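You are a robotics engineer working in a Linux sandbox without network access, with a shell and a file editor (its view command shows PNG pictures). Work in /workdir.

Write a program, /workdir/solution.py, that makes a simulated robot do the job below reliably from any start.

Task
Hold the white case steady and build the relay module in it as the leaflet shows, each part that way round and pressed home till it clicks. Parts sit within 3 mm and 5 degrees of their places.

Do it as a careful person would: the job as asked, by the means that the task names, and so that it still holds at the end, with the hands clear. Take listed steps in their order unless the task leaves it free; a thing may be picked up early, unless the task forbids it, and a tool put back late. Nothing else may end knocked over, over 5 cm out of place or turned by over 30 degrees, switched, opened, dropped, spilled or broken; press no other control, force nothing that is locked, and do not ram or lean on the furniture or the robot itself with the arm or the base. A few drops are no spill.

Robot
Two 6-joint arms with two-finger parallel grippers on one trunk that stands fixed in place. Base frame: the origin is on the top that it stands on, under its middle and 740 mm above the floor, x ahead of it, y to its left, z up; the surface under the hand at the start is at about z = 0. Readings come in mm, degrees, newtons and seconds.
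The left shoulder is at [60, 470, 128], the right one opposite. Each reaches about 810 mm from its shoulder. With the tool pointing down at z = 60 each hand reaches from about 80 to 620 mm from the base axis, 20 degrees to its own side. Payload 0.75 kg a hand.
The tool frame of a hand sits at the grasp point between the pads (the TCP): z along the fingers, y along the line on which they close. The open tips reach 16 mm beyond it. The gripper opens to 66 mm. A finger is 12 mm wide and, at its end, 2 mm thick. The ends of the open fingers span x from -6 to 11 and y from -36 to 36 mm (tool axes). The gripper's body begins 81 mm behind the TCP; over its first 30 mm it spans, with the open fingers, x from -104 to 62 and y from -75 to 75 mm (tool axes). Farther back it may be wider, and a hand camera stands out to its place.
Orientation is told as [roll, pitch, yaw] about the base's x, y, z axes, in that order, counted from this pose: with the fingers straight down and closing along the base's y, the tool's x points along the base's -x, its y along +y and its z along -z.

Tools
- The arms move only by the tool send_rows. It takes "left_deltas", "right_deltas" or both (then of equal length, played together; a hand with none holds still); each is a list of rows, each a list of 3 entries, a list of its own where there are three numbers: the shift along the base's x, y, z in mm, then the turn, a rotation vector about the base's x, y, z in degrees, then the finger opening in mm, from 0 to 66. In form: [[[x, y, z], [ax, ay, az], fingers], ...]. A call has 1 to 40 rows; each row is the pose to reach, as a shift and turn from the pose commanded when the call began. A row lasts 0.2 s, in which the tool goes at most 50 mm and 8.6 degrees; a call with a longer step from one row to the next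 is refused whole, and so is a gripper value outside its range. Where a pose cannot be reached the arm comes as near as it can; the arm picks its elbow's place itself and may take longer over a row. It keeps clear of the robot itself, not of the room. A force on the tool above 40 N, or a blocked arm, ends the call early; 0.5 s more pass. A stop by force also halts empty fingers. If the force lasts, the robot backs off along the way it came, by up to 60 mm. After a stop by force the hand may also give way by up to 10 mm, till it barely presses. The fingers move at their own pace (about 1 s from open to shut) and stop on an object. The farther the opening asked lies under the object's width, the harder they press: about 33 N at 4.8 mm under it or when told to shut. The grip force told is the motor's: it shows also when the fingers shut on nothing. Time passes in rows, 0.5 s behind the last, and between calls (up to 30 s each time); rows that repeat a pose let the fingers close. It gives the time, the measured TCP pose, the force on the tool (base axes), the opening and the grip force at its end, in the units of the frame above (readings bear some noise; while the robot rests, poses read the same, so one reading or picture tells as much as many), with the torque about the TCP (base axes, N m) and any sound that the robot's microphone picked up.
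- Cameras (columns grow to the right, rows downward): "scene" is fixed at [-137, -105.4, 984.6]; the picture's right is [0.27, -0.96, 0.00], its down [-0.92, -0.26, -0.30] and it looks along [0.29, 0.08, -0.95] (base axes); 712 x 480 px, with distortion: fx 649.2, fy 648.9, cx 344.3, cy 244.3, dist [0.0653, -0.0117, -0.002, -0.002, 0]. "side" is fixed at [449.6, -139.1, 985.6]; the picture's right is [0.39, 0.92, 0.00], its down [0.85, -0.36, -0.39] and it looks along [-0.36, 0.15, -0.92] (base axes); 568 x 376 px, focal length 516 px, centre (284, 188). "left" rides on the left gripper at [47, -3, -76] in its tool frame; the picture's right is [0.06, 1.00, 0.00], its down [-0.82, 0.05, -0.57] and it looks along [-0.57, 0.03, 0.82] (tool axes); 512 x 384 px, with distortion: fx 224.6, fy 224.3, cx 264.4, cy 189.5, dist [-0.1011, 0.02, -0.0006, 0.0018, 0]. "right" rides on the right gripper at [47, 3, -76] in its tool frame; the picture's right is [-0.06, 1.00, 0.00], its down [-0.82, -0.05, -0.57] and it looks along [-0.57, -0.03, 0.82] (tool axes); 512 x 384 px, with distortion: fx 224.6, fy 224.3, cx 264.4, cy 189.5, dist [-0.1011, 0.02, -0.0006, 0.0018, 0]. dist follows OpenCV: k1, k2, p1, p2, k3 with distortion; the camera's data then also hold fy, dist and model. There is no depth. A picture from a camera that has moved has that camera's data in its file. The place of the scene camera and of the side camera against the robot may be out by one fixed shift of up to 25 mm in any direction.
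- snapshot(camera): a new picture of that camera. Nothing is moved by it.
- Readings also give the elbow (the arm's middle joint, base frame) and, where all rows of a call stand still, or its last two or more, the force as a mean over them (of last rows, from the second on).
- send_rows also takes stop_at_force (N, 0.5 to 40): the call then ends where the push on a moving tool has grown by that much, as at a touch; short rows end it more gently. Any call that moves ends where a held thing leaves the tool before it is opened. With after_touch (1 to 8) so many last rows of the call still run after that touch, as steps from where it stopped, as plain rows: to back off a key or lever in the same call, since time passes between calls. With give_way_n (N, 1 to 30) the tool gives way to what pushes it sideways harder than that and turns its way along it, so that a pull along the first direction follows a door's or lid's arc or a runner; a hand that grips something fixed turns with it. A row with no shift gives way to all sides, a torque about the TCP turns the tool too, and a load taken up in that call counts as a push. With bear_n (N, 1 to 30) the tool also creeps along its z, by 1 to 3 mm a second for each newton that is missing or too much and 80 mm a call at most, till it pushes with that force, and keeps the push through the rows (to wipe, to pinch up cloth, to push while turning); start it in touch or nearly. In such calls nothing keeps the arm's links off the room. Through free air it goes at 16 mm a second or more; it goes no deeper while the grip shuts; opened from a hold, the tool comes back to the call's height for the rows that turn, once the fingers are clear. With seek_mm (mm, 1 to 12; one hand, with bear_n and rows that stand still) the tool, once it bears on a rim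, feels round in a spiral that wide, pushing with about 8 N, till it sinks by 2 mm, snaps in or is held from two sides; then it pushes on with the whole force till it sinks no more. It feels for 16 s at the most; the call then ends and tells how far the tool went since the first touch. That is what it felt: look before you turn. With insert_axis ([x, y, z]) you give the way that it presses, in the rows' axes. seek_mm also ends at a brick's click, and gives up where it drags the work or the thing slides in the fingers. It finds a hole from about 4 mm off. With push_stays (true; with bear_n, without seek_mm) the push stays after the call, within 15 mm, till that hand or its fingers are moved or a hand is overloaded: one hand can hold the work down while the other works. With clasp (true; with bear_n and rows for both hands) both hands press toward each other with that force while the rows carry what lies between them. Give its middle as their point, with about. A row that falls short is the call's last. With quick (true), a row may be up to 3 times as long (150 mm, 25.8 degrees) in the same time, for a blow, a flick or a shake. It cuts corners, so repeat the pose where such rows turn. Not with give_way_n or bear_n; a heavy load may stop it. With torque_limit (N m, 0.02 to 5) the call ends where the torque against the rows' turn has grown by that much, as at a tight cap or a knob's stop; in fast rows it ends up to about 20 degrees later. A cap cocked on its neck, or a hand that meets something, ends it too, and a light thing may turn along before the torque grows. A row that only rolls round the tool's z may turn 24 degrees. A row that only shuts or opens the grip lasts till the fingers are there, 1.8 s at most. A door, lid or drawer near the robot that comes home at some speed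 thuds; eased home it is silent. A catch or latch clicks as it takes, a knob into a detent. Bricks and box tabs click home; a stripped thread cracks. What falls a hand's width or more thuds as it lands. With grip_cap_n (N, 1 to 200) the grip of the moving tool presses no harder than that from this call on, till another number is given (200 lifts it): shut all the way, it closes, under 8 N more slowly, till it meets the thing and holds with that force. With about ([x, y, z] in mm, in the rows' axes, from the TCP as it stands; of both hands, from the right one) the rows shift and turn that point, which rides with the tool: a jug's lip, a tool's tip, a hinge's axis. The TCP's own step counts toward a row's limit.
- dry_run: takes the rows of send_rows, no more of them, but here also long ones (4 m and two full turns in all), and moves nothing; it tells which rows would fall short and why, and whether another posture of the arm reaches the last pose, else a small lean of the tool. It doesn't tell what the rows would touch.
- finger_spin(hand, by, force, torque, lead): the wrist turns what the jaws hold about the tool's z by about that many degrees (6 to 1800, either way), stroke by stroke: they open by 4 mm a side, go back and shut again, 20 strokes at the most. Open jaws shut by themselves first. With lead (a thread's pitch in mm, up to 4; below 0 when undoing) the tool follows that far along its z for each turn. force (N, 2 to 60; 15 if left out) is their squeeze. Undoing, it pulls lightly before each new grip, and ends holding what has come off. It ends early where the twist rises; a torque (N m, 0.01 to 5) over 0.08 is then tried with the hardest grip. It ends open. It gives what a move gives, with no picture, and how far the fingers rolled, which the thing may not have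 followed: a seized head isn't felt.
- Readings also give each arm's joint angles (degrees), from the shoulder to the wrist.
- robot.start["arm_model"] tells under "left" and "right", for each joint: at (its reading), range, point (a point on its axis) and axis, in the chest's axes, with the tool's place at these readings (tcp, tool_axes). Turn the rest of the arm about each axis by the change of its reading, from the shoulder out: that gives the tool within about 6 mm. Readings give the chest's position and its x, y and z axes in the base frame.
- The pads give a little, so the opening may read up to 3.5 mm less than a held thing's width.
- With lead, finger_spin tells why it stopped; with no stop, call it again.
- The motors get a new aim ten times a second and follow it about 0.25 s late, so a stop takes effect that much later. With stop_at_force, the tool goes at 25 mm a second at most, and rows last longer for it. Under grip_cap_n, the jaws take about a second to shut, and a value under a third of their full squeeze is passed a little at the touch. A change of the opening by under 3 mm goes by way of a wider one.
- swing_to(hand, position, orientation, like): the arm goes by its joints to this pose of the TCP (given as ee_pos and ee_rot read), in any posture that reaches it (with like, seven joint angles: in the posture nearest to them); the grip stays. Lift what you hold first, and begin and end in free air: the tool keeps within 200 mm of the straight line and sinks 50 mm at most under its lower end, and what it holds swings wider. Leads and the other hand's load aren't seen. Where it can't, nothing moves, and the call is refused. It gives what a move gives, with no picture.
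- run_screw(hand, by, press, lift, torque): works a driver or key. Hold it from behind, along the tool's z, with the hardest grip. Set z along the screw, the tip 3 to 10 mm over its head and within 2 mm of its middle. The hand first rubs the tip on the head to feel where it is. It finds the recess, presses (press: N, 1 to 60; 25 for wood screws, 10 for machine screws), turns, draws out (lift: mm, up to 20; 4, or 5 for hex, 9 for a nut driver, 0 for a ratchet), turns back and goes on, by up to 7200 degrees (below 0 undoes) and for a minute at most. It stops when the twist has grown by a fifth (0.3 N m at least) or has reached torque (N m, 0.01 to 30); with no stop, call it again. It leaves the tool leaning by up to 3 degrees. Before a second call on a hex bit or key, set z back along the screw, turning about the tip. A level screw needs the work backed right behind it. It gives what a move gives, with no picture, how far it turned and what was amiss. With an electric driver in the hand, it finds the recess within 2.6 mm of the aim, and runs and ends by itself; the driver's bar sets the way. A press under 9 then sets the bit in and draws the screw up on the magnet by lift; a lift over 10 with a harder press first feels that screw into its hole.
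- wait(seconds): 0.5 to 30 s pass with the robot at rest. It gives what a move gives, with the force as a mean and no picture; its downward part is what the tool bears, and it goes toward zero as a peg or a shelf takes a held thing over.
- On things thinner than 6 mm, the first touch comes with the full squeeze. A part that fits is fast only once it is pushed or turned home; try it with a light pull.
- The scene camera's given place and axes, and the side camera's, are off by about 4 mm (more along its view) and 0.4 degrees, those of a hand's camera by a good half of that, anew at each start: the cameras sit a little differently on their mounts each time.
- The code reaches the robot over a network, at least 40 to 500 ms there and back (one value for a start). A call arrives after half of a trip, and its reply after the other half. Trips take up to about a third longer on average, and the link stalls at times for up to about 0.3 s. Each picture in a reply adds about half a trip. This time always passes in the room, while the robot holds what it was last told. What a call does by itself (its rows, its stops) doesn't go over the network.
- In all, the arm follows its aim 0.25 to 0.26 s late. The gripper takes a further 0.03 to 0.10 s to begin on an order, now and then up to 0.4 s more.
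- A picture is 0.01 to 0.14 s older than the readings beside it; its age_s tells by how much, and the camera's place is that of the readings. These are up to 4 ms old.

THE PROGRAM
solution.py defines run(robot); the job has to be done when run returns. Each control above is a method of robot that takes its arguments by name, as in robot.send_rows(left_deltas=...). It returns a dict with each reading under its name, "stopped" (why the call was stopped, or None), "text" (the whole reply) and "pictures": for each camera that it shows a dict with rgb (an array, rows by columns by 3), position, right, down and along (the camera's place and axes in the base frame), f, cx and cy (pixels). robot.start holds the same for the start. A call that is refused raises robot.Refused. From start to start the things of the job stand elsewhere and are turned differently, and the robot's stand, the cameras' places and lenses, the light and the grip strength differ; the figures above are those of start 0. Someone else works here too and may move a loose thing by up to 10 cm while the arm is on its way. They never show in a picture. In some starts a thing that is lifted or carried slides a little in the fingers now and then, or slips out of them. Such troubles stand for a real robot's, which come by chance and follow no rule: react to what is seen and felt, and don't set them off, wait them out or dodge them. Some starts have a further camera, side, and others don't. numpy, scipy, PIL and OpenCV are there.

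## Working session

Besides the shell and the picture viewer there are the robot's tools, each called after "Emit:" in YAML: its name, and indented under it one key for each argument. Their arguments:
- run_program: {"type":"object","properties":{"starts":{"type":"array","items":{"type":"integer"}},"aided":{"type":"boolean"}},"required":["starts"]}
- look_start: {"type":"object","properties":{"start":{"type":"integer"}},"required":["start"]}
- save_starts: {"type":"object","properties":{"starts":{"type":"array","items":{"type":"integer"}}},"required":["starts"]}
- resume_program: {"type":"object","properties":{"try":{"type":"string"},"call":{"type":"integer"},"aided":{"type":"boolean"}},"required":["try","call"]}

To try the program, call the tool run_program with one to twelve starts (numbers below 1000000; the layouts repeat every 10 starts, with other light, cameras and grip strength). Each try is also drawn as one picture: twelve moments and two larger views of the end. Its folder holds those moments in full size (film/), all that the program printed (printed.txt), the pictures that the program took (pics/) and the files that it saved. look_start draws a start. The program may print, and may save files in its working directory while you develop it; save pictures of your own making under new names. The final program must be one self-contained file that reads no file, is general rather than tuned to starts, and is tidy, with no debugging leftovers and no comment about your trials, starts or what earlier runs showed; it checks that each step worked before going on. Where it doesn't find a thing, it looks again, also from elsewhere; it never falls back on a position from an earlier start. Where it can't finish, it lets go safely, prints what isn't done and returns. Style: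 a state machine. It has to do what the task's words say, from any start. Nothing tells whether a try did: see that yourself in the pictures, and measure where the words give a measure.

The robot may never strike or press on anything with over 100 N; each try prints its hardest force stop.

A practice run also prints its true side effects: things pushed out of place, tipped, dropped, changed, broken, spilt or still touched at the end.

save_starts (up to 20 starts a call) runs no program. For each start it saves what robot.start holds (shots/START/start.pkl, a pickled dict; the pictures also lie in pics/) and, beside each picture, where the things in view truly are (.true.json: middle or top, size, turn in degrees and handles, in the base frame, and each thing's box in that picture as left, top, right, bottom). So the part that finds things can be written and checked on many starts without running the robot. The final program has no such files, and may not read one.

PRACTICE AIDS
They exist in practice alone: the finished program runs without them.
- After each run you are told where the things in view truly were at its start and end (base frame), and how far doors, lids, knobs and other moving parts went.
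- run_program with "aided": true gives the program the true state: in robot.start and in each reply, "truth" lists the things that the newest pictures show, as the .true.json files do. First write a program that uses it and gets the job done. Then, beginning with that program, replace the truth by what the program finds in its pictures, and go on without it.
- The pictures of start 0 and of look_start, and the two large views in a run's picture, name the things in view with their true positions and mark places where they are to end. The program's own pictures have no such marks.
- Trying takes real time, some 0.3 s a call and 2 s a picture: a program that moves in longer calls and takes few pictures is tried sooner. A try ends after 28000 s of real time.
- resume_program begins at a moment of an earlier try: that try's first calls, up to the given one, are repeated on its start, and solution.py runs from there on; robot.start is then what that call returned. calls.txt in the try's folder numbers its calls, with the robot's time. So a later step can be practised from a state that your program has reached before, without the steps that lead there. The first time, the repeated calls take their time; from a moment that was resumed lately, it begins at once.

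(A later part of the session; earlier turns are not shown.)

```bash
cd /workdir; cat src/i_plan.py src/g_things.py
```

```text
# ----------------------------------------------------------------------------
# Planning: the grasps and holds that leave both arms most room.
# ----------------------------------------------------------------------------

STANDOFF = 50.0
PUSH_LEAD = 25.0
ROOMY, ENOUGH = 16.0, 5.0
CASE_SHIFTS = [(0, 0)] + [(r * np.cos(a), r * np.sin(a)) for r in (22, 40) for a in np.radians([0, -30, 30, -60, 60, -90, 90, 180])]
CASE_TURNS = (0, -10, 10, -19, 19)
SPARE_SPOTS = [(x, y) for x in (90, 140, 40, 190, 290) for y in (-130, -180, -230, -280, 130, 180, 230)]


def viewpoint(grasp):
    """Where the hand first looks at what it is going to grasp."""
    return above(grasp @ shift(z=-45), 18)


def way_in(grasp):
    return [grasp, above(grasp, STANDOFF), viewpoint(grasp)]


@dataclass
class Option:
    """One way for a hand to take a part or to hold the case."""
    score: float
    hand: str
    grip: Grip
    grasp: np.ndarray
    thing: Thing
    balls: np.ndarray    # the room that the arm takes meanwhile


@dataclass
class Plan:
    score: float = 0.0
    take: Option = None
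    hold: Option = None


def best_first(options):
    return sorted(options, key=lambda option: -option.score)


def paired(takes, holds):
    """The take and the hold that leave most room, also between the two arms."""
    best, takes = Plan(), best_first(takes)
    for hold in best_first(holds):
        for take in itertools.takewhile(lambda take: take.score * hold.score / ROOMY > best.score, takes):
            gap = min(1.5 * (ball_gaps(take.balls, hold.balls).min() + 2 - ARM_GAP), ROOMY)
            best = best_first([best, Plan(take.score * hold.score * gap / ROOMY ** 2, take, hold)])[0]
    return best


@contextmanager
def supposing(thing, place):
    """Lets a thing lie elsewhere, in thought."""
    real = thing.host, thing.place
    thing.host, thing.place = None, place
    try:
        yield
    finally:
        thing.host, thing.place = real


class Planner(Bench):
    def weigh(self, hand, grip, thing, choices, shared=None, lead=None):
        """Scores choices of (grasp, cost, poses that it needs) by their least gap; fingers need less than the rest."""
        room = Room(hand, HAND_BALLS, self.boxes([thing]))
        finger = np.r_[TIP_BALLS, ROOT_BALLS]
        fingers = np.r_[both_fingers(finger, grip.width), both_fingers(finger, grip.opening)]
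        weights = np.where(fingers[:, 2] > -20, 8, 3)
        options = []
        for grasp, cost, poses in choices:
            postures = postures_for(hand, poses)
            if len(postures) < len(poses):
                continue
            postures, balls = np.array(postures), placed(np.array(poses), fingers)
            gaps = np.minimum(box_gaps(balls, room.boxes), ball_gaps(balls, room.balls) - 3) * weights
            slack = min(np.abs(postures[:, 4]).min() - 8, np.minimum(postures - JOINT_LOW, JOINT_HIGH - postures).min() - 3)
            ease = min(gaps.min(), 2.5 * slack, ROOMY)
            ease = ease > 0 and min(ease, room.clearance(postures).min())
            if ease > 0:
                aims = [] if lead is None else postures_for(hand, [shift(*lead) @ poses[0]])
                taken = arm_balls(hand, [*postures[:shared], *aims], hand_balls(grip.opening)).reshape(-1, 4)
                options.append(Option(ease * (1 - cost), hand, grip, grasp, thing, taken))
        return best_first(options)

    def takes(self, step, part=None):
        """Ways to bring a part home; a plug is fetched before the other hand comes in."""
        grip, case = GRIPS[step.kind], self.case.pose()
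        before = case @ step.short_of_home(step.depth + 8)
        in_hand = part is not None and isinstance(part.host, Arm)
        choices = [(grasp, cost, [case @ step.home @ grasp, before @ grasp, above(before @ grasp, 35)]
                    + (way_in(part.pose() @ grasp) if part and not in_hand else []))
                   for grasp, cost in ([(inverse(part.place), 0)] if in_hand else grip.grasps())]
        if step.is_sideways:
            return self.weigh(step.hand, grip, part, choices, 3, PUSH_LEAD * case[:3, :3] @ step.axis)
        return self.weigh(step.hand, grip, part, choices)

    def ear_holds(self, hand, *places):
        grip = GRIPS[hand + ' ear']
        choices = [(grasp, cost / 3, [pose for place in places for pose in way_in(place @ grasp)]) for grasp, cost in grip.grasps()]
        return self.weigh(hand, grip, self.case, choices, 1)

    def braces(self, step):
        """Ways to take a plug's push at the far wall: in line with it, or beside the plug that sits there."""
        choices = []
        for aside in (0, -12, 12) if step.axis is TO_BACK else (-18, 18, -25, 25):
            for yaw, (rank, pitch) in itertools.product(BRACE.yaws, enumerate(BRACE.pitches)):
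                brace = brace_pose(step, aside, yaw, pitch)
                pose = self.case.pose() @ brace
                choices.append((brace, 0.02 * rank + 0.01 * abs(aside), [pose, pose @ shift(z=-20), viewpoint(pose)]))
        return self.weigh(OTHER[step.hand], BRACE, self.case, choices, 2, -PUSH_LEAD * self.case.pose()[:3, :3] @ step.axis)

    def holds(self, step):
        return self.braces(step) if step.is_sideways else self.ear_holds(OTHER[step.hand], self.case.pose())

    def best_plan(self, step, parts):
        """The best plan for a step; the present hold is kept where it will do."""
        takes = [take for part in parts for take in self.takes(step, part)]
        if self.hold and self.hold.hand != step.hand and not step.is_sideways:
            plan = paired(takes, [self.hold])
            if plan.score > 0.6 * self.hold.score:
                return plan
        return paired(takes, self.holds(step)) if takes else Plan()

    def is_clear(self, thing, margin):
        """Whether a thing, with what sits in it, keeps a margin from all else."""
        own = [other for other in self.known() if other.root() is thing]
        balls = np.concatenate([placed(other.pose() @ inverse(other.place), other.balls()) for other in own])
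        fixed = np.r_[POST_BALLS, BASE_BALLS]
        return min(box_gaps(balls, BASE_PLATES + self.boxes(own)).min(), ball_gaps(balls, fixed).min()) > margin

    def roomier_place(self, step, score):
        """A place for the case near its first one where a step has more room, and a hold to slide it there."""
        here, best = self.case.pose(), (1.5 * score, None, None)
        places = [stepped(self.berth, np.array([x, y, 0, 0, 0, yaw])) for x, y in CASE_SHIFTS for yaw in CASE_TURNS]
        for place in sorted(places, key=lambda place: norm(step_between(here, place) * [1, 1, 1, 1, 1, 1.8])):
            with supposing(self.case, place):
                takes = self.takes(step) if self.is_clear(self.case, 10) else []
                score = paired(takes, self.holds(step)).score if takes and takes[0].score > best[0] else 0
            holds = score > best[0] and best_first(self.ear_holds('left', here, place) + self.ear_holds('right', here, place))
            if holds:
                best = score, place, holds[0]
            if best[0] > 2 * ENOUGH:
                break
        return best[1:]

    def handier_place(self, step, part, score):
        """A place on the table from which a part is easier to bring home, and a way to lay it there."""
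        grip, holds, here, best = GRIPS[step.kind], self.holds(step), part.pose(), (1.5 * score, None, None)
        picks = best_first(option for hand in HANDS for option in self.weigh(
            hand, grip, part, [(grasp, cost, way_in(here @ grasp)) for grasp, cost in grip.grasps()]))
        for spot in sorted(SPARE_SPOTS, key=lambda spot: norm(here[:2, 3] - spot)):
            for yaw in range(0, 360, 45):
                place = upright(*spot, 0, yaw_of(here) + yaw)
                with supposing(part, place):
                    score = paired(self.takes(step, part), holds).score if self.is_clear(part, 25) else 0
                for pick in picks[:6] if score > best[0] else []:
                    if pick.score > best[0] and self.weigh(pick.hand, grip, part, [(pick.grasp, 0, way_in(place @ pick.grasp))]):
                        best = min(score, pick.score), place, pick
            if best[0] > 0.7 * min([pick.score for pick in picks[:1]], default=0):
                break
        return best[1:]
# ----------------------------------------------------------------------------
# The things of the job, and the leaflet's steps. A thing's x is the case's long
# axis, away from the red corner; its y points to the back; z is up.
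# ----------------------------------------------------------------------------

DOWN, TO_BACK, TO_FRONT = np.array([0.0, 0, -1]), np.array([0.0, 1, 0]), np.array([0.0, -1, 0])
BOARD_Z = 8.0
SOCKET_Z = BOARD_Z + 4.4
HOOD_Z = BOARD_Z + 1.6
PLUG_Z = BOARD_Z + 7.5
REST_HEIGHT = {'board': 12.0}

TRAY_PLACES = {'orange relay 1': (-71.2, 30), 'blue relay 1': (-23.2, 30), 'blue relay 2': (24.8, 30),
               'orange relay 2': (72.8, 30), 'radio': (-75, -30), 'converter': (-31, -30),
               'fuse': (7, -30), 'display': (67, -30)}


@dataclass
class Grip:
    """Where the fingers take a thing, in its frame."""
    width: float
    opening: float       # before and after the hold
    middle: tuple        # x and y of the pads
    tips_z: float
    yaws: tuple          # directions in which the hand may face
    pitches: tuple       # leans of the hand, the best first

    def grasps(self):
        """Every grasp, with a small cost for being less handy."""
        return [(grasp_pose(self, yaw, pitch), 0.03 * rank) for yaw in self.yaws for rank, pitch in enumerate(self.pitches)]

    def is_met_by(self, gap):
        return abs(gap - self.width + 1) < 3.5


@dataclass
class Step:
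    """One part's way home, in the case's frame."""
    name: str
    kind: str
    hand: str
    home: np.ndarray
    axis: np.ndarray
    depth: float         # from meeting the rim to home

    @property
    def is_sideways(self):
        return self.axis is not DOWN

    @property
    def hides_case(self):
        return self.kind in ('board', 'hood')

    def short_of_home(self, gap):
        return shift(*-self.axis * gap) @ self.home


LEANS = (0, -6, -12, -18, -24, -30, -36, 8, 16, 24)
GRIPS = {
    'left ear': Grip(24, 44, (-94, 0), 5.0, (0, 180), (-45, -50, -40, -54, -34, -28, -22, -15, 15, 22, 28, 34)),
    'right ear': Grip(24, 44, (94, 0), 5.0, (180, 0), (-45, -50, -40, -54, -34, -28, -22, -15, 15, 22, 28, 34)),
    'board': Grip(14, 30, (5.6, 0), 14.0, (90, -90), LEANS + (30,)),
    'hood': Grip(56, 66, (0, 0), 26.0, (0, 180), LEANS + (30,)),
    'orange': Grip(29, 43, (0, 0), 17.0, (0, 180), LEANS),
    'blue': Grip(29, 43, (0, 0), 17.0, (0, 180), LEANS),
    'converter': Grip(32, 46, (0, 0), 15.0, (0, 180), LEANS),
    'radio': Grip(32, 46, (0, 0), 17.0, (0, 180), LEANS),
    'fuse': Grip(22, 36, (0, 0), 15.0, (0, 180), LEANS),
    'display': Grip(38, 52, (0, 0), 9.5, (0, 180), LEANS),
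    'plug': Grip(22, 36, (0, -5), 4.0, (90, -90), LEANS),
}
BRACE = Grip(0, 0, (0, 0), 3.0, tuple(range(-180, 180, 20)), (-44, -52, -34, -24, 24, 34, 44, -14, 14))
SHUT_FINGERS = np.concatenate([np.linspace([x0, side, 16], [x1, 31 * side, -52], 70)
                               for x0, x1 in ((8.4, 21), (-1.8, -15)) for side in (-1, 1)])
STEPS = (
    [Step('board', 'board', 'left', shift(z=BOARD_Z), DOWN, 14 - BOARD_Z)]
    + [Step(name, name.split()[0], 'right', shift(x, 0, SOCKET_Z), DOWN, 5.5)
       for name, x in (('orange relay 1', -63), ('blue relay 1', -46), ('blue relay 2', -29),
                       ('orange relay 2', -12), ('converter', 27), ('fuse', 63), ('radio', 46))]
    + [Step('hood', 'hood', 'left', shift(z=HOOD_Z), DOWN, 36),
       Step('display', 'display', 'right', shift(36, 0, HOOD_Z + 41), DOWN, 7)]
    + [Step(f'front plug {k + 1}', 'plug', 'right', upright(x, -47.3, PLUG_Z, 0), TO_BACK, 8)
       for k, x in enumerate((-36, 36))]
    + [Step(f'back plug {k + 1}', 'plug', 'right', upright(x, 47.3, PLUG_Z, 180), TO_FRONT, 8)
       for k, x in enumerate((-36, 36))])

BULKS = {
    'case': [(-80, 80, -46, 46, 0, 14), (-102, 102, -12, 12, 0, 14)],
    'board': [(-76.5, 76.5, -42.5, 42.5, 0, 1.6), (-72.5, 71, -18, 18, 0, 10.1), (-1.4, 12.6, -20, 20, 0, 31.7)]
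    + [(x - 13, x + 13, y - 7, y + 7, 0, 20.4) for x in (-36, 36) for y in (-35.5, 35.5)],
    'rails': [(-50, 50, -48, 48, 0, 12)],
}


def grasp_pose(grip, yaw, pitch):
    """The tool's pose in the thing's frame."""
    tool = pointing((0, 0, 0), yaw, pitch)
    pad, corners = apply(tool, [3.0, 0, 10]), apply(tool, [[-1.8, 0, 16], [8.4, 0, 16]])
    return shift(grip.middle[0] - pad[0], grip.middle[1] - pad[1], grip.tips_z - corners[:, 2].min()) @ tool


def brace_pose(step, aside, yaw, pitch):
    """The tool's pose in the case's frame, with the shut fingers against the wall that faces a push."""
    tool = pointing((0, 0, 0), yaw, pitch)
    skin = apply(tool, SHUT_FINGERS) - apply(tool, [3, 0, 14])
    skin[:, 2] += BRACE.tips_z - skin[:, 2].min()
    low = skin[skin[:, 2] < 14]
    touch = low[(low @ step.axis).argmin()]
    spot = shift(*step.axis * 46) @ shift(step.home[0, 3] + aside, 0, touch[2])
    return spot @ shift(*apply(tool, SHUT_FINGERS[0]) * -1 + skin[0] - touch) @ tool


class Thing:
    """A thing lies by itself, sits in another, or is held by an arm: its host."""

    def __init__(self, name, kind, place=None, host=None):
        self.name, self.kind, self.shape = name, kind, SHAPES.get(kind)
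        self.put(host, place)

    def put(self, host, place):
        self.host, self.place = host, place
        self.seen, self.site = {}, None

    def pose(self, arm=None):
        """Its pose; for an arm, as that arm's camera last saw it."""
        if isinstance(self.host, Thing):
            return self.host.pose(arm) @ self.place
        if self.host:
            return self.host.pose @ self.place
        return self.seen[arm].pose() if arm in self.seen else self.place

    def root(self):
        return self.host.root() if isinstance(self.host, Thing) else self

    def rest_height(self):
        return REST_HEIGHT.get(self.kind, 0.0)

    def bulk(self):
        if self.kind in BULKS:
            return [(np.array(b[::2], float), np.array(b[1::2], float)) for b in BULKS[self.kind]]
        return [(self.shape.low, self.shape.high)]

    def boxes(self):
        if self.kind == 'leaflet':
            sheet = self.pose() @ shift(0, -96, 0) @ turn(x=62)
            return [(sheet, np.array([-210.0, 0, -120]), np.array([210.0, 300, 0]))]
        return [(self.pose(), low, high) for low, high in self.bulk()]

    def balls(self):
        """Balls that fill it, in its host's frame."""
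        found = []
        for low, high in self.bulk():
            radius = np.clip((high - low).min() / 2, 5, 12)
            inset = np.minimum(0.75 * radius, (high - low) / 2)
            ticks = [np.linspace(a, b, int(np.ceil((b - a) / 28)) + 1) for a, b in zip(low + inset, high - inset)]
            found += [[*centre, radius] for centre in itertools.product(*ticks)]
        return placed(self.place, np.array(found))
```

```bash
cd /workdir; cat src/f_arm.py src/g_world.py
```

```text
# ----------------------------------------------------------------------------
# Moving: each joint sticks until its aim is beyond a band round where it stands.
# ----------------------------------------------------------------------------

USUAL_DROOP = np.array([0, -0.5, 0.2, 0, 0, 0])
STIFFNESS = np.array([0.75, 4.6, 3.96, 0.18, 0.65, 0.18])  # N m a degree


class Trouble(Exception):
    """A step did not go as it should."""


class Arm:
    """One arm. Its joints and pose are what it reads, put right by the joints' offsets; its aim is as sent."""

    def __init__(self, hand, link):
        self.hand, self.link = hand, link
        self.opening, self.offsets, self.droop = OPEN, np.zeros(6), USUAL_DROOP
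        self.given_mount = self.mount = None
        self.read(link.reply)
        self.aim, self.adrift = self.read_pose, True

    @property
    def joints(self):
        return self.reading + self.offsets

    @property
    def pose(self):
        return tcp_at(self.hand, self.joints)

    def read(self, reply):
        pose = shift(*reply[self.hand + '_ee_pos'])
        pose[:3, :3] = Rotation.from_euler('xyz', reply[self.hand + '_ee_rot'], degrees=True).as_matrix()
        self.reading = np.delete(np.array(reply[self.hand + '_joint angles'], float), 2)
        self.read_pose = pose @ FINGERS_DOWN
        solved = self.solve(self.read_pose)
        if solved is not None and np.abs(solved - self.reading).max() < 3:
            self.reading = solved
        self.gap = reply[self.hand + '_opening']
        self.force = np.array(reply.get(self.hand + '_mean force', reply[self.hand + '_contact_force']))

    def solve(self, pose):
        return joints_for(self.hand, pose, self.reading)

    def band(self):
        """Half the friction band of each joint; the shoulder's grows with the arm's reach."""
        _, fore, wrist, _ = links(self.hand, self.joints)
        reach = sum(norm((frame[:3, 3] - shoulder(self.hand))[:2]) for frame in (fore, wrist)) / 600
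        return np.array([0.12, 0.42 + 0.5 * reach, 0.34, 0.12, 0.12, 0.1])

    def lead(self):
        """How far each joint's aim is ahead of it."""
        aimed = self.solve(self.aim)
        return self.droop.copy() if aimed is None else wrapped(aimed - self.reading)

    def play(self, poses, opening=None, free=True, heading=None, **options):
        """Sends the aim through poses, one a row."""
        if opening is not None:
            self.opening = float(np.clip(opening, 0, OPEN))
        before = self.reading
        reply = self.link.send({self: poses}, **options)
        if 'out of reach' in reply['text']:
            self.aim, self.adrift = tcp_at(self.hand, self.reading + self.droop), True
        elif free and not reply['stopped']:
            lead, band, moved = self.lead(), self.band(), self.reading - before
            sliding = np.sign(moved if heading is None else heading) * (np.abs(moved) > 0.25)
            self.droop = np.where(sliding, lead - sliding * band, np.clip(self.droop, lead - band, lead + band))
        return reply

    def grip(self, opening, **options):
        return self.play([self.aim], opening, free=False, **options)

    def aim_at(self, aim, speed=8.0, rest=0, **options):
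        """Takes the aim to a pose in short, even rows."""
        step = step_between(self.aim, aim)
        count = min(int(np.ceil(max(norm(step[:3]) / speed, norm(step[3:]) / 3, 1))), 36)
        rows = [stepped(self.aim, step * k / count) for k in range(1, count + 1)]
        return self.play(rows + [aim] * rest, **options)

    def aim_for(self, goal, slack=0.0):
        """The aim that just draws the arm to the goal.

        Wrist joints that are within slack degrees stay, and the stiffer joints make up for them.
        """
        wanted = self.solve(goal)
        if wanted is None:
            raise Trouble(f'the {self.hand} arm cannot reach its goal')
        error = wrapped(wanted - self.joints)
        stays = (np.abs(error) < slack) & (np.arange(6) >= 3)
        if stays.any():
            rates = jacobian(self.hand, self.joints)[:3]
            error[:3] += np.linalg.solve(rates[:, :3], rates[:, stays] @ error[stays])
        pull = np.clip(error / [0.02, 0.1, 0.04, 0.1, 0.1, 0.1], -1, 1)
        lead = np.where(stays, self.lead(), error + self.droop + pull * self.band())
        return tcp_at(self.hand, self.reading + lead)

    def relax(self):
        """Takes any push off the hand."""
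        aim = self.aim_for(self.pose)
        if norm(step_between(self.aim, aim)) > 1:
            self.aim_at(aim, free=False)

    def bend(self, joints, force, spot):
        """How far the joints give under a force at a spot."""
        lever = spot - tcp_at(self.hand, joints)[:3, 3]
        return jacobian(self.hand, joints).T @ np.r_[np.degrees(force), np.cross(lever, force)] / 1000 / STIFFNESS

    def aim_to_push(self, goal, force):
        """The aim that draws the arm to the goal and there makes its pads push with a force."""
        joints = self.line(goal)[-1]
        onward = np.linalg.solve(jacobian(self.hand, joints), np.r_[unit(force), 0, 0, 0])
        leads = self.droop + self.band() * np.clip(onward / 0.03, -1, 1) + self.bend(joints, force, (goal @ PAD)[:3, 3])
        return tcp_at(self.hand, joints - self.offsets + leads)

    def aim_to_bear(self, joints, force, spot):
        """The aim that keeps the arm in a posture while a force acts on what it holds."""
        return tcp_at(self.hand, joints - self.offsets + self.droop - self.bend(joints, force, spot))

    def settle(self, goal, tolerance=0.5, axis=(0, 0, 1), tries=5):
        """Brings the arm to a goal nearby; it may be farther off along the axis than across it."""
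        for _ in range(tries):
            error = step_between(self.pose, goal)
            along = error[:3] @ axis
            if max(norm(error[:3] - along * np.array(axis)), abs(along) / 2.5, norm(error[3:]) / 2.5) < tolerance:
                return True
            self.check(self.aim_at(self.aim_for(goal, slack=0.5), rest=1))
        return False

    def check(self, reply):
        if reply['stopped'] or 'out of reach' in reply['text']:
            raise Trouble(f'the {self.hand} arm was held up: {reply["stopped"] or "out of reach"}')
        return reply

    def line(self, goal):
        """Postures along a straight way of the TCP."""
        step = step_between(self.pose, goal)
        count = int(max(norm(step[:3]) / 3, norm(step[3:]), 1)) + 1
        path = [self.joints]
        for share in np.arange(1, count + 1) / count:
            path.append(joints_for(self.hand, stepped(self.pose, step * share), path[-1]))
            if path[-1] is None:
                raise Trouble(f'the {self.hand} arm cannot reach its goal')

    def swing(self, joints):
        """Goes to a posture nearby by the joints; this also makes the aim known exactly."""
        aimed = joints - self.offsets + USUAL_DROOP
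        pose = tcp_at(self.hand, aimed)
        angles = Rotation.from_matrix((pose @ FINGERS_DOWN)[:3, :3]).as_euler('xyz', degrees=True)
        reply = self.link.call('swing_to', hand=self.hand, position=pose[:3, 3].tolist(), orientation=angles.tolist(),
                               like=np.insert(aimed, 2, 0).tolist())
        self.adrift = 'is now the measured' in reply['text']
        self.aim, self.droop = self.read_pose if self.adrift else pose, USUAL_DROOP
        self.check(reply)

    def travel(self, path, opening=None):
        """Runs along a path; where the wrist lies straight, poses do not tell its posture, so there it swings."""
        straight = np.abs(path[:, 4]) < 10
        straight[0] |= self.adrift
        while straight.any() and not straight[straight.argmax():].all():
            first = straight.argmax()
            last = first + straight[first:].argmin()
            if first > 1:
                self.follow(path[:first], opening)
            self.swing(path[last])
            path, straight = np.r_[[self.joints], path[last:]], np.r_[False, straight[last:]]
        self.follow(path, opening)

    def follow(self, path, opening=None, speed=30.0, **options):
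        """Runs along closely spaced postures, easing in and out."""
        heading = np.gradient(path, axis=0)
        pulls = np.clip(heading / (0.05 * np.abs(heading).max() + 1e-9), -1, 1)
        aims = tcp_at(self.hand, path - self.offsets + self.droop + self.band() * pulls)
        ending = np.trunc(pulls[-8:].mean(axis=0) * 1.1)
        steps = [step_between(a, b) for a, b in zip([self.aim, *aims], aims)]
        cost = np.cumsum([max(norm(s[:3]) / speed, norm(s[3:]) / 6.0, 1e-6) for s in steps])
        rows, done = [], 0.0
        while done < cost[-1] - 1e-6:
            done = min(done + min(1.0, 0.4 + 0.6 * done, 0.2 + 0.5 * (cost[-1] - done)), cost[-1])
            k = min(np.searchsorted(cost, done), len(aims) - 1)
            before = cost[k - 1] if k else 0.0
            rows.append(stepped(aims[k - 1] if k else self.aim, steps[k] * (done - before) / (cost[k] - before)))
        while len(rows) > 40:
            self.check(self.play(rows[:40], opening, free=False))
            rows = rows[40:]
        return self.check(self.play(rows, opening, heading=ending, **options))

    def slide(self, goal, opening=None, speed=14.0, **options):
        return self.follow(self.line(goal), opening, speed, **options)

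    def rise(self, height):
        """Goes straight up, as far as the arm reaches."""
        for share in (1, 0.7, 0.4) if height > 5 else ():
            goal = shift(z=share * height) @ self.pose
            if reachable(self.hand, goal, self.joints) is not None:
                return self.slide(goal)


class Link:
    """The robot's controls, keeping both arms' readings up to date."""

    def __init__(self, robot):
        self.robot, self.reply = robot, robot.start
        self.arms = {hand: Arm(hand, self) for hand in HANDS}
        self.fixed_cameras = [camera for camera in ('scene', 'side') if camera in robot.start['pictures']]
        self.clicks = self.pops = 0

    def send(self, aims, **options):
        """Sends the aims of one arm or both through poses, one a row."""
        for arm, poses in aims.items():
            steps = [step_between(arm.aim, pose) for pose in poses]
            options[arm.hand + '_deltas'] = [[s[:3].tolist(), s[3:].tolist(), arm.opening] for s in steps]
        reply = self.call('send_rows', **options)
        for arm, poses in aims.items():
            arm.aim = poses[-1]
            if 'is now the measured' in reply['text']:
                arm.aim, arm.droop, arm.adrift = arm.read_pose, USUAL_DROOP, True
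        return reply

    def ramp(self, aims, speed=5.0, rest=1):
        """Takes the aims of both arms to poses nearby, in step."""
        steps = {arm: step_between(arm.aim, aim) for arm, aim in aims.items()}
        count = int(np.clip(max(max(norm(s[:3]) / speed, norm(s[3:]) / 3) for s in steps.values()) + 1, 1, 36))
        shares = np.minimum(np.arange(1, count + rest + 1) / count, 1)
        return self.send({arm: [stepped(arm.aim, step * share) for share in shares] for arm, step in steps.items()})

    def call(self, control, **arguments):
        try:
            reply = getattr(self.robot, control)(**arguments)
        except self.robot.Refused as refusal:
            raise Trouble(f'{control} was refused: {refusal}')
        if 'left_ee_pos' in reply:
            self.reply = reply
            for arm in self.arms.values():
                arm.read(reply)
        heard = str(reply.get('heard'))
        self.clicks += heard.count('snap') + heard.count('click')
        self.pops += heard.count('pop')
        return reply
# ----------------------------------------------------------------------------
# The chart: things stand upright on the table and stay put, so their sightings
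# tell both where they are and how far the joints and the fixed cameras are off.
# ----------------------------------------------------------------------------

JOINT_DOUBT = [1.5, 1.0, 1.0, 1.5, 2.2, 2.5]
CAMERA_DOUBT = [4, 4, 4, 0.4, 0.4, 0.4]
SOURCES = ('left', 'right', 'scene', 'side')
DOUBTS = np.r_[JOINT_DOUBT, JOINT_DOUBT, CAMERA_DOUBT, CAMERA_DOUBT, 14, 14, 14]


class Sighting:
    """The pose of a thing in one view."""

    def __init__(self, view, in_camera):
        self.eye, self.in_camera = view.eye, in_camera
        self.rates = np.stack([step_between(self.pose(), self.eye.pose(0.1 * nudge) @ in_camera) / 0.1
                               for nudge in np.eye(len(self.eye.unknowns))], axis=1)

    def pose(self):
        return self.eye.pose() @ self.in_camera


class Eye:
    """Where a camera was when it took a picture, by the chart as it stands."""

    def __init__(self, chart, source, given, arm=None):
        self.chart, self.source, self.given, self.arm = chart, source, given, arm
        self.reading = arm.reading if arm else None
        first = 6 * SOURCES.index(source)
        self.unknowns = list(range(first, first + 6)) + ([] if arm else [24, 25, 26])

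    def pose(self, nudge=0.0):
        errors = self.chart.errors[self.unknowns] + nudge
        if self.arm:
            return tcp_at(self.source, self.reading + errors) @ self.arm.mount
        return shift(*errors[6:]) @ self.given @ from_twist(errors[:6])


@dataclass
class Site:
    """One stay of a thing on the table."""
    pose: np.ndarray
    size: float
    sightings: list


class Chart:
    def __init__(self, arms):
        self.arms, self.errors, self.sites = arms, np.zeros(len(DOUBTS)), []

    def confirm(self, thing, sighting):
        """Takes in a sighting that agrees with a thing's site, instead of older ones from much the same posture."""
        eye, site, cost = sighting.eye, thing.site, self.improve()
        errors, poses, older = self.errors.copy(), [other.pose.copy() for other in self.sites], site.sightings
        site.sightings = [sighting] + older
        self.improve()
        agrees = self.improve() < cost + 30
        if agrees:
            site.sightings = [sighting] + [old for old in older if old.eye.source != eye.source
                                           or (eye.arm and np.abs(old.eye.reading - eye.reading).max() > 15)]
        else:
            self.errors, site.sightings = errors, older
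            for other, pose in zip(self.sites, poses):
                other.pose[:] = pose
        self.improve()
        return agrees

    def add(self, thing, sighting):
        """Takes in any sighting; where it does not agree, the thing gets a new site."""
        if thing.site is None or not self.confirm(thing, sighting):
            pose = sighting.pose()
            thing.put(None, upright(*pose[:2, 3], thing.rest_height(), yaw_of(pose)))
            thing.site = Site(thing.place, norm(thing.shape.high - thing.shape.low), [sighting])
            self.sites.append(thing.site)
            self.improve()

    def equations(self, site, sighting):
        """A sighting's misfit, and its change with the errors and with the site, all in units of doubt."""
        eye, seen = sighting.eye, sighting.pose()
        ray = seen[:3, 3] - eye.pose()[:3, 3]
        smallness = norm(ray) / site.size
        along = np.outer(unit(ray), unit(ray))
        weight = np.diag([0, 0, 0, 1 / (0.8 + smallness), 1 / (0.8 + smallness), 1 / (0.8 + 0.2 * smallness)])
        weight[:3, :3] = (np.eye(3) - along) / 2.5 + along / (2.5 + 0.005 * smallness * norm(ray))
        return weight @ step_between(site.pose, seen), weight @ sighting.rates, -weight[:, [0, 1, 5]]

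    def improve(self):
        """One step of least squares; gives the misfit that is left."""
        count = len(DOUBTS) + 3 * len(self.sites)
        rows, sides = [np.eye(len(DOUBTS), count) / DOUBTS[:, None]], [-self.errors / DOUBTS]
        for k, site in enumerate(self.sites):
            for sighting in site.sightings:
                misfit, by_errors, by_site = self.equations(site, sighting)
                rows.append(np.zeros((6, count)))
                rows[-1][:, sighting.eye.unknowns] = by_errors
                rows[-1][:, len(DOUBTS) + 3 * k:len(DOUBTS) + 3 * k + 3] = by_site
                sides.append(-misfit)
        rows, sides = np.concatenate(rows), np.concatenate(sides)
        change = np.linalg.lstsq(rows, sides, rcond=None)[0]
        self.errors += change[:len(DOUBTS)]
        for site, (x, y, yaw) in zip(self.sites, change[len(DOUBTS):].reshape(-1, 3)):
            site.pose[:] = stepped(site.pose, np.array([x, y, 0, 0, 0, yaw]))
        for k, hand in enumerate(HANDS):
            self.arms[hand].offsets = self.errors[6 * k:6 * k + 6].copy()
        return norm(rows @ change - sides) ** 2
```

```bash
cd /workdir; cat src/e_kin.py src/a_geom.py
```

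```text
# ----------------------------------------------------------------------------
# Arms: kinematics, the room they take, and ways round obstacles.
# ----------------------------------------------------------------------------

HANDS = ('left', 'right')
FINGERS_DOWN = np.diag([-1.0, 1.0, -1.0, 1.0])
UPPER_ARM, FOREARM, WRIST_TO_TCP = np.array([59.55, 0.0, 300.0]), 300.0, 199.7
JOINT_LOW = np.array([-170.0, -60.0, 12.0, -150.0, -100.0, -172.0])
JOINT_HIGH = np.array([170.0, 68.0, 172.0, 150.0, 123.0, 172.0])
OPEN = 66.0
PAD = shift(3, 0, 10)


def mirror(hand):
    return 1.0 if hand == 'right' else -1.0


def shoulder(hand):
    return np.array([60.0, -470.0 * mirror(hand), 128.0])


def hinge(axis, angles):
    """Turns about a coordinate axis, for any array of angles."""
    angles = np.radians(angles)
    poses = np.zeros(np.shape(angles) + (4, 4)) + np.eye(4)
    i, j = (axis + 1) % 3, (axis + 2) % 3
    poses[..., i, i] = poses[..., j, j] = np.cos(angles)
    poses[..., j, i], poses[..., i, j] = np.sin(angles), -np.sin(angles)
    return poses


def links(hand, joints):
    """Frames of the upper arm, the forearm, the wrist and the TCP, for one posture or many."""
    sign, angle = mirror(hand), np.asarray(joints, float).T
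    upper = shift(*shoulder(hand)) @ hinge(2, sign * angle[0]) @ hinge(1, angle[1])
    fore = upper @ shift(*UPPER_ARM) @ hinge(1, angle[2] - 90) @ hinge(0, sign * angle[3])
    wrist = fore @ shift(FOREARM) @ hinge(1, angle[4])
    return upper, fore, wrist, wrist @ hinge(0, sign * angle[5]) @ shift(WRIST_TO_TCP) @ hinge(1, 90)


def tcp_at(hand, joints):
    return links(hand, joints)[3]


def joints_for(hand, pose, near=np.zeros(6)):
    """Joint angles for a TCP pose, elbow up, the forearm rolled as in near; None if too far."""
    sign = mirror(hand)
    wrist = pose[:3, 3] - WRIST_TO_TCP * pose[:3, 2] - shoulder(hand)
    upper, reach = norm(UPPER_ARM), norm(wrist)
    if not 20 < reach < upper + FOREARM - 0.1:
        return None
    offset = np.arctan2(UPPER_ARM[0], UPPER_ARM[2])
    at_shoulder = np.arccos((upper ** 2 + reach ** 2 - FOREARM ** 2) / (2 * upper * reach))
    at_elbow = np.arccos((upper ** 2 + FOREARM ** 2 - reach ** 2) / (2 * upper * FOREARM))
    pan, lean, bend = np.degrees([np.arctan2(wrist[1], wrist[0]),
                                  np.arctan2(norm(wrist[:2]), wrist[2]) - at_shoulder - offset,
                                  np.pi - at_elbow + offset])
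    rest = (inverse(turn(z=pan) @ turn(y=lean + bend - 90)) @ pose @ turn(y=-90))[:3, :3]
    roll, pitch, spin = np.degrees([np.arctan2(rest[1, 0], -rest[2, 0]),
                                    np.arccos(np.clip(rest[0, 0], -1, 1)),
                                    np.arctan2(rest[0, 1], rest[0, 2])])
    joints = np.array([sign * pan, lean, bend, sign * roll, pitch, sign * spin])
    if abs(wrapped(joints[3] - near[3])) > 90:
        joints[3:] = wrapped(joints[3] + 180), -pitch, wrapped(joints[5] + 180)
    return joints


def reachable(hand, pose, near=np.zeros(6)):
    """Joint angles for a pose, if they lie within the joints' working ranges."""
    joints = joints_for(hand, pose, near)
    return joints if joints is not None and ((joints > JOINT_LOW) & (joints < JOINT_HIGH)).all() else None


def postures_for(hand, poses, near=np.zeros(6)):
    """Joint angles for the poses in turn, as far as they can be reached."""
    return list(itertools.takewhile(lambda joints: joints is not None, (reachable(hand, pose, near) for pose in poses)))


def jacobian(hand, joints):
    """TCP shift (mm) and turn (degrees) for a degree of each joint."""
    here = tcp_at(hand, joints)
    return np.stack([step_between(here, there) / 0.01 for there in tcp_at(hand, joints + 0.01 * np.eye(6))], axis=1)


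def pointing(position, yaw=0.0, pitch=0.0, roll=0.0):
    """A TCP pose with the fingers down, then leant in its own axes."""
    return shift(*position) @ turn(z=yaw) @ FINGERS_DOWN @ turn(y=pitch) @ turn(x=roll)


def beads(first, last, count):
    """Balls (x, y, z, radius) in a row."""
    return np.linspace(first, last, count)


def twins(*balls):
    """Balls with their mirror images across y."""
    return np.r_[np.array(balls, float), np.array(balls) * [1, -1, 1, 1]]


UPPER_BALLS = np.r_[beads([0, 0, 100, 28], [0, 0, 260, 28], 5), beads([0, 0, 300, 36], [60, 0, 300, 36], 3)]
FORE_BALLS = np.r_[beads([45, 0, 0, 28], [150, 0, 0, 26], 4), [[186, 0, 0, 33], [258, 0, -14, 32]],
                   twins([229, 23, -3, 31], [262, 9, 10, 22], [298, 11, 3, 24])]
WRIST_BALLS = twins([9, 10, -3, 23], [37, 10, 11, 26], [58, 11, 16, 23], [42, 7, -19, 20])
HAND_BALLS = np.r_[beads([10, -64, -94, 15], [10, 64, -94, 15], 7), beads([-11, -65, -94, 15], [-11, 65, -94, 15], 7),
                   [[0, 0, -130, 32], [-42, 0, -122, 18], [50, 0, -81, 14], [32, 0, -98, 12]],
                   twins([-78, 7, -121, 14], [-98, 12, -112, 15])]
TIP_BALLS = np.array([[x, y, z, r] for z, y, r, xs in ((14.5, 1.5, 1.5, (-0.3, 6.9)), (10.5, 1.5, 1.5, (-1.5, 7.6)),
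                                                       (6, 2, 2, (-2.3, 7.8)), (1, 3, 3, (-2.8, 7.7)),
                                                       (-6, 4.5, 4.5, (-3.5, 7.5)), (-16, 8, 7.5, (-4, 7)))
                      for x in xs])
ROOT_BALLS = np.array([[-6, 14, -33, 12], [9, 14, -33, 12], [-8, 22, -55, 17], [10, 22, -55, 18]], float)


def both_fingers(balls, opening):
    return twins(*balls + [0, opening / 2, 0, 0])


def hand_balls(opening):
    return np.r_[HAND_BALLS, both_fingers(np.r_[TIP_BALLS, ROOT_BALLS], opening)]


def placed(frames, balls):
    """Balls carried into the base frame by one frame or many."""
    centres = balls[:, :3] @ np.swapaxes(frames[..., :3, :3], -1, -2) + frames[..., None, :3, 3]
    return np.concatenate([centres, np.broadcast_to(balls[:, 3:], centres.shape[:-1] + (1,))], axis=-1)


def arm_balls(hand, joints, tool_balls):
    groups = UPPER_BALLS, FORE_BALLS, WRIST_BALLS, tool_balls
    return np.concatenate([placed(frame, balls) for frame, balls in zip(links(hand, joints), groups)], axis=-2)


POST_BALLS = np.r_[[[0, 0, 14, 50], [0, 0, 36, 49], [0, 0, 74, 40]], beads([-10, 0, 115, 23], [-198, 0, 640, 23], 24)]
BASE_BALLS = np.array([[60 + x, y, z, r] for y in (-470, 470)
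                       for x, z, r in ((0, 15, 66), (0, 60, 66), (0, 130, 60), (-140, 30, 70))])
SHOULDER_BALLS = twins([60, 470, 128, 135])
NO_BALLS = np.zeros((0, 4))
BASE_PLATES = [(shift(60, y) @ turn(z=yaw), np.array([-98.0, -41, 0]), np.array([98.0, 41, 12]))
               for y in (-470, 470) for yaw in (0, 45, 90, 135)]
WALL_Y = 605.0
MARGIN, ARM_GAP = 25.0, 8.0
WAYS_OUT = [unit(np.array([0.0, 0, 1]))] + [unit(np.array([np.cos(angle), np.sin(angle), rise]))
                                            for rise in (2.5, 0.9, 0.15) for angle in np.radians(np.arange(0, 360, 45))]


def ball_gaps(balls, others):
    return (np.linalg.norm(balls[..., None, :3] - others[:, :3], axis=-1) - others[:, 3]).min(axis=-1) - balls[..., 3]


def box_gaps(balls, boxes):
    gaps = np.full(balls.shape[:-1], np.inf)
    for pose, low, high in boxes:
        local = (balls[..., :3] - pose[:3, 3]) @ pose[:3, :3]
        beyond = np.maximum(low - local, local - high)
        gaps = np.minimum(gaps, np.linalg.norm(np.maximum(beyond, 0), axis=-1) + np.minimum(beyond.max(axis=-1), 0))
    return gaps - balls[..., 3]


class Room:
    """What one arm, with what it holds, has to keep clear of."""

    def __init__(self, hand, tool_balls, boxes, balls=NO_BALLS, load_balls=NO_BALLS):
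        self.hand, self.tool_balls, self.loaded = hand, np.r_[tool_balls, load_balls], len(load_balls)
        self.boxes, self.balls = BASE_PLATES + boxes, np.r_[POST_BALLS, BASE_BALLS, balls]

    def clearance(self, postures):
        """The least gap in mm for each posture."""
        whole = arm_balls(self.hand, np.atleast_2d(postures), self.tool_balls)
        upper_arm, balls = np.split(whole, [len(UPPER_BALLS)], axis=1)
        gripper = whole[:, -len(self.tool_balls):]
        gaps = np.minimum(np.minimum(ball_gaps(balls, self.balls), box_gaps(balls, self.boxes)),
                          balls[..., 2] - balls[..., 3])
        if self.loaded:
            gaps[:, -self.loaded:] = np.minimum(gaps[:, -self.loaded:], ball_gaps(balls[:, -self.loaded:], SHOULDER_BALLS))
        own = np.linalg.norm(gripper[:, :, None, :3] - upper_arm[:, None, :, :3], axis=-1)
        own = own - gripper[:, :, None, 3] - upper_arm[:, None, :, 3]
        return np.min([gaps.min(axis=1), (WALL_Y - whole[..., 1] - whole[..., 3]).min(axis=1), own.min(axis=(1, 2))],
                      axis=0)

    def way_out(self, start, margin=MARGIN):
        """Postures that lead from a tight spot to where there is more room, upward where that will do."""
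        path, lengths = [start], np.arange(6, 73, 6)
        for _ in range(3):
            here, pose, best = self.clearance(path[-1])[0], tcp_at(self.hand, path[-1]), (1.0, [])
            for way in WAYS_OUT if here < margin - 2 else ():
                leg = postures_for(self.hand, [shift(*way * length) @ pose for length in lengths], path[-1])
                gaps = self.clearance([path[-1], *leg])
                dips = np.maximum.accumulate(np.maximum(min(here, 12) - gaps, 0))
                gains = np.minimum(gaps, margin) - here - 8 * dips - np.r_[0, lengths][:len(gaps)] * (0.16 - 0.14 * way[2])
                best = max(best, (gains.max(), leg[:gains.argmax()]), key=lambda pair: pair[0])
            path += best[1]
        return path

    def route(self, start, goal):
        """Postures from start to goal: out of any tight spot, through free air, and in again."""
        out, back = self.way_out(start), self.way_out(goal)
        for first, last, margin in ((out, back, MARGIN), ([start], [goal], MARGIN), (out, back, MARGIN / 2)):
            corners = self.crossing(first[-1], last[-1], margin)
            if corners is not None:
                return spaced([*first, *corners, *last[::-1]])
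        return None

    def crossing(self, start, goal, margin):
        """Corners of a way from start to goal that keeps the margin, or as much of it as the two ends allow."""
        ends = np.minimum(self.clearance([start, goal]) - 2, margin)
        random = np.random.default_rng(1)

        def raised(joints, height):
            pose = shift(*random.normal(size=2) * height / 4, height) @ tcp_at(self.hand, joints)
            found = reachable(self.hand, pose, joints)
            return joints if found is None or abs(found[5] - joints[5]) > 90 else found

        def is_free(path):
            spots = tcp_at(self.hand, path)[:, :3, 3]
            away = np.linalg.norm(spots[:, None] - spots[[0, -1]], axis=2)
            needed = np.minimum((ends + 0.15 * away).min(axis=1), margin)
            return all((self.clearance(path[k::5]) >= needed[k::5]).all() for k in range(min(5, len(path))))

        for attempt in range(160):
            heights = random.uniform(0.3, 1, size=2) * min(40 + 15 * attempt, 260)
            corners = [raised(start, heights[0]), raised(goal, heights[1])] if attempt else []
            if attempt > 12 and attempt % 2:
                middle = np.mean(corners, axis=0) + random.normal(size=6) * [15, 10, 10, 8, 15, 50]
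                corners.insert(1, np.clip(middle, JOINT_LOW, JOINT_HIGH))
            if is_free(spaced([start, *corners, goal])):
                return corners
        return None


def spaced(corners):
    """Postures at most 1.5 degrees apart along straight lines between the corners."""
    rates = np.array([1, 1, 1, 0.6, 0.6, 0.4]) / 1.5
    return np.concatenate([corners[:1]] + [np.linspace(a, b, int(np.abs((b - a) * rates).max()) + 2)[1:]
                                           for a, b in zip(corners, corners[1:])])
import itertools
from contextlib import contextmanager
from dataclasses import dataclass
from enum import Enum

import cv2
import numpy as np
from scipy.spatial import ConvexHull, cKDTree
from scipy.spatial.transform import Rotation

# ----------------------------------------------------------------------------
# Poses: 4 x 4 matrices in mm; angles in degrees.
# ----------------------------------------------------------------------------


def shift(x=0.0, y=0.0, z=0.0):
    pose = np.eye(4)
    pose[:3, 3] = x, y, z
    return pose


def turn(x=0.0, y=0.0, z=0.0):
    pose = np.eye(4)
    pose[:3, :3] = cv2.Rodrigues(np.radians([float(x), float(y), float(z)]))[0]
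    return pose


def inverse(pose):
    back = np.eye(4)
    back[:3, :3] = pose[:3, :3].T
    back[:3, 3] = -pose[:3, :3].T @ pose[:3, 3]
    return back


def apply(pose, points):
    return np.asarray(points, float) @ pose[:3, :3].T + pose[:3, 3]


def from_twist(twist):
    """The pose of a shift and a rotation vector, given as six numbers."""
    return shift(*twist[:3]) @ turn(*twist[3:])


def to_twist(pose):
    return np.r_[pose[:3, 3], Rotation.from_matrix(pose[:3, :3]).as_rotvec(degrees=True)]


def step_between(start, end):
    """Shift and turn from one pose to another, in the axes they are given in."""
    angles = Rotation.from_matrix(end[:3, :3] @ start[:3, :3].T).as_rotvec(degrees=True)
    return np.r_[end[:3, 3] - start[:3, 3], angles]


def stepped(pose, step):
    return shift(*(pose[:3, 3] + step[:3])) @ turn(*step[3:]) @ shift(*-pose[:3, 3]) @ pose


def yaw_of(pose):
    return np.degrees(np.arctan2(pose[1, 0], pose[0, 0]))


def tilt_of(pose):
    return np.degrees(np.arccos(np.clip(pose[2, 2], -1, 1)))


def wrapped(angle):
    return (angle + 180) % 360 - 180


def upright(x, y, z, yaw):
    return shift(x, y, z) @ turn(z=yaw)


def norm(vector):
    return float(np.linalg.norm(vector))
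```

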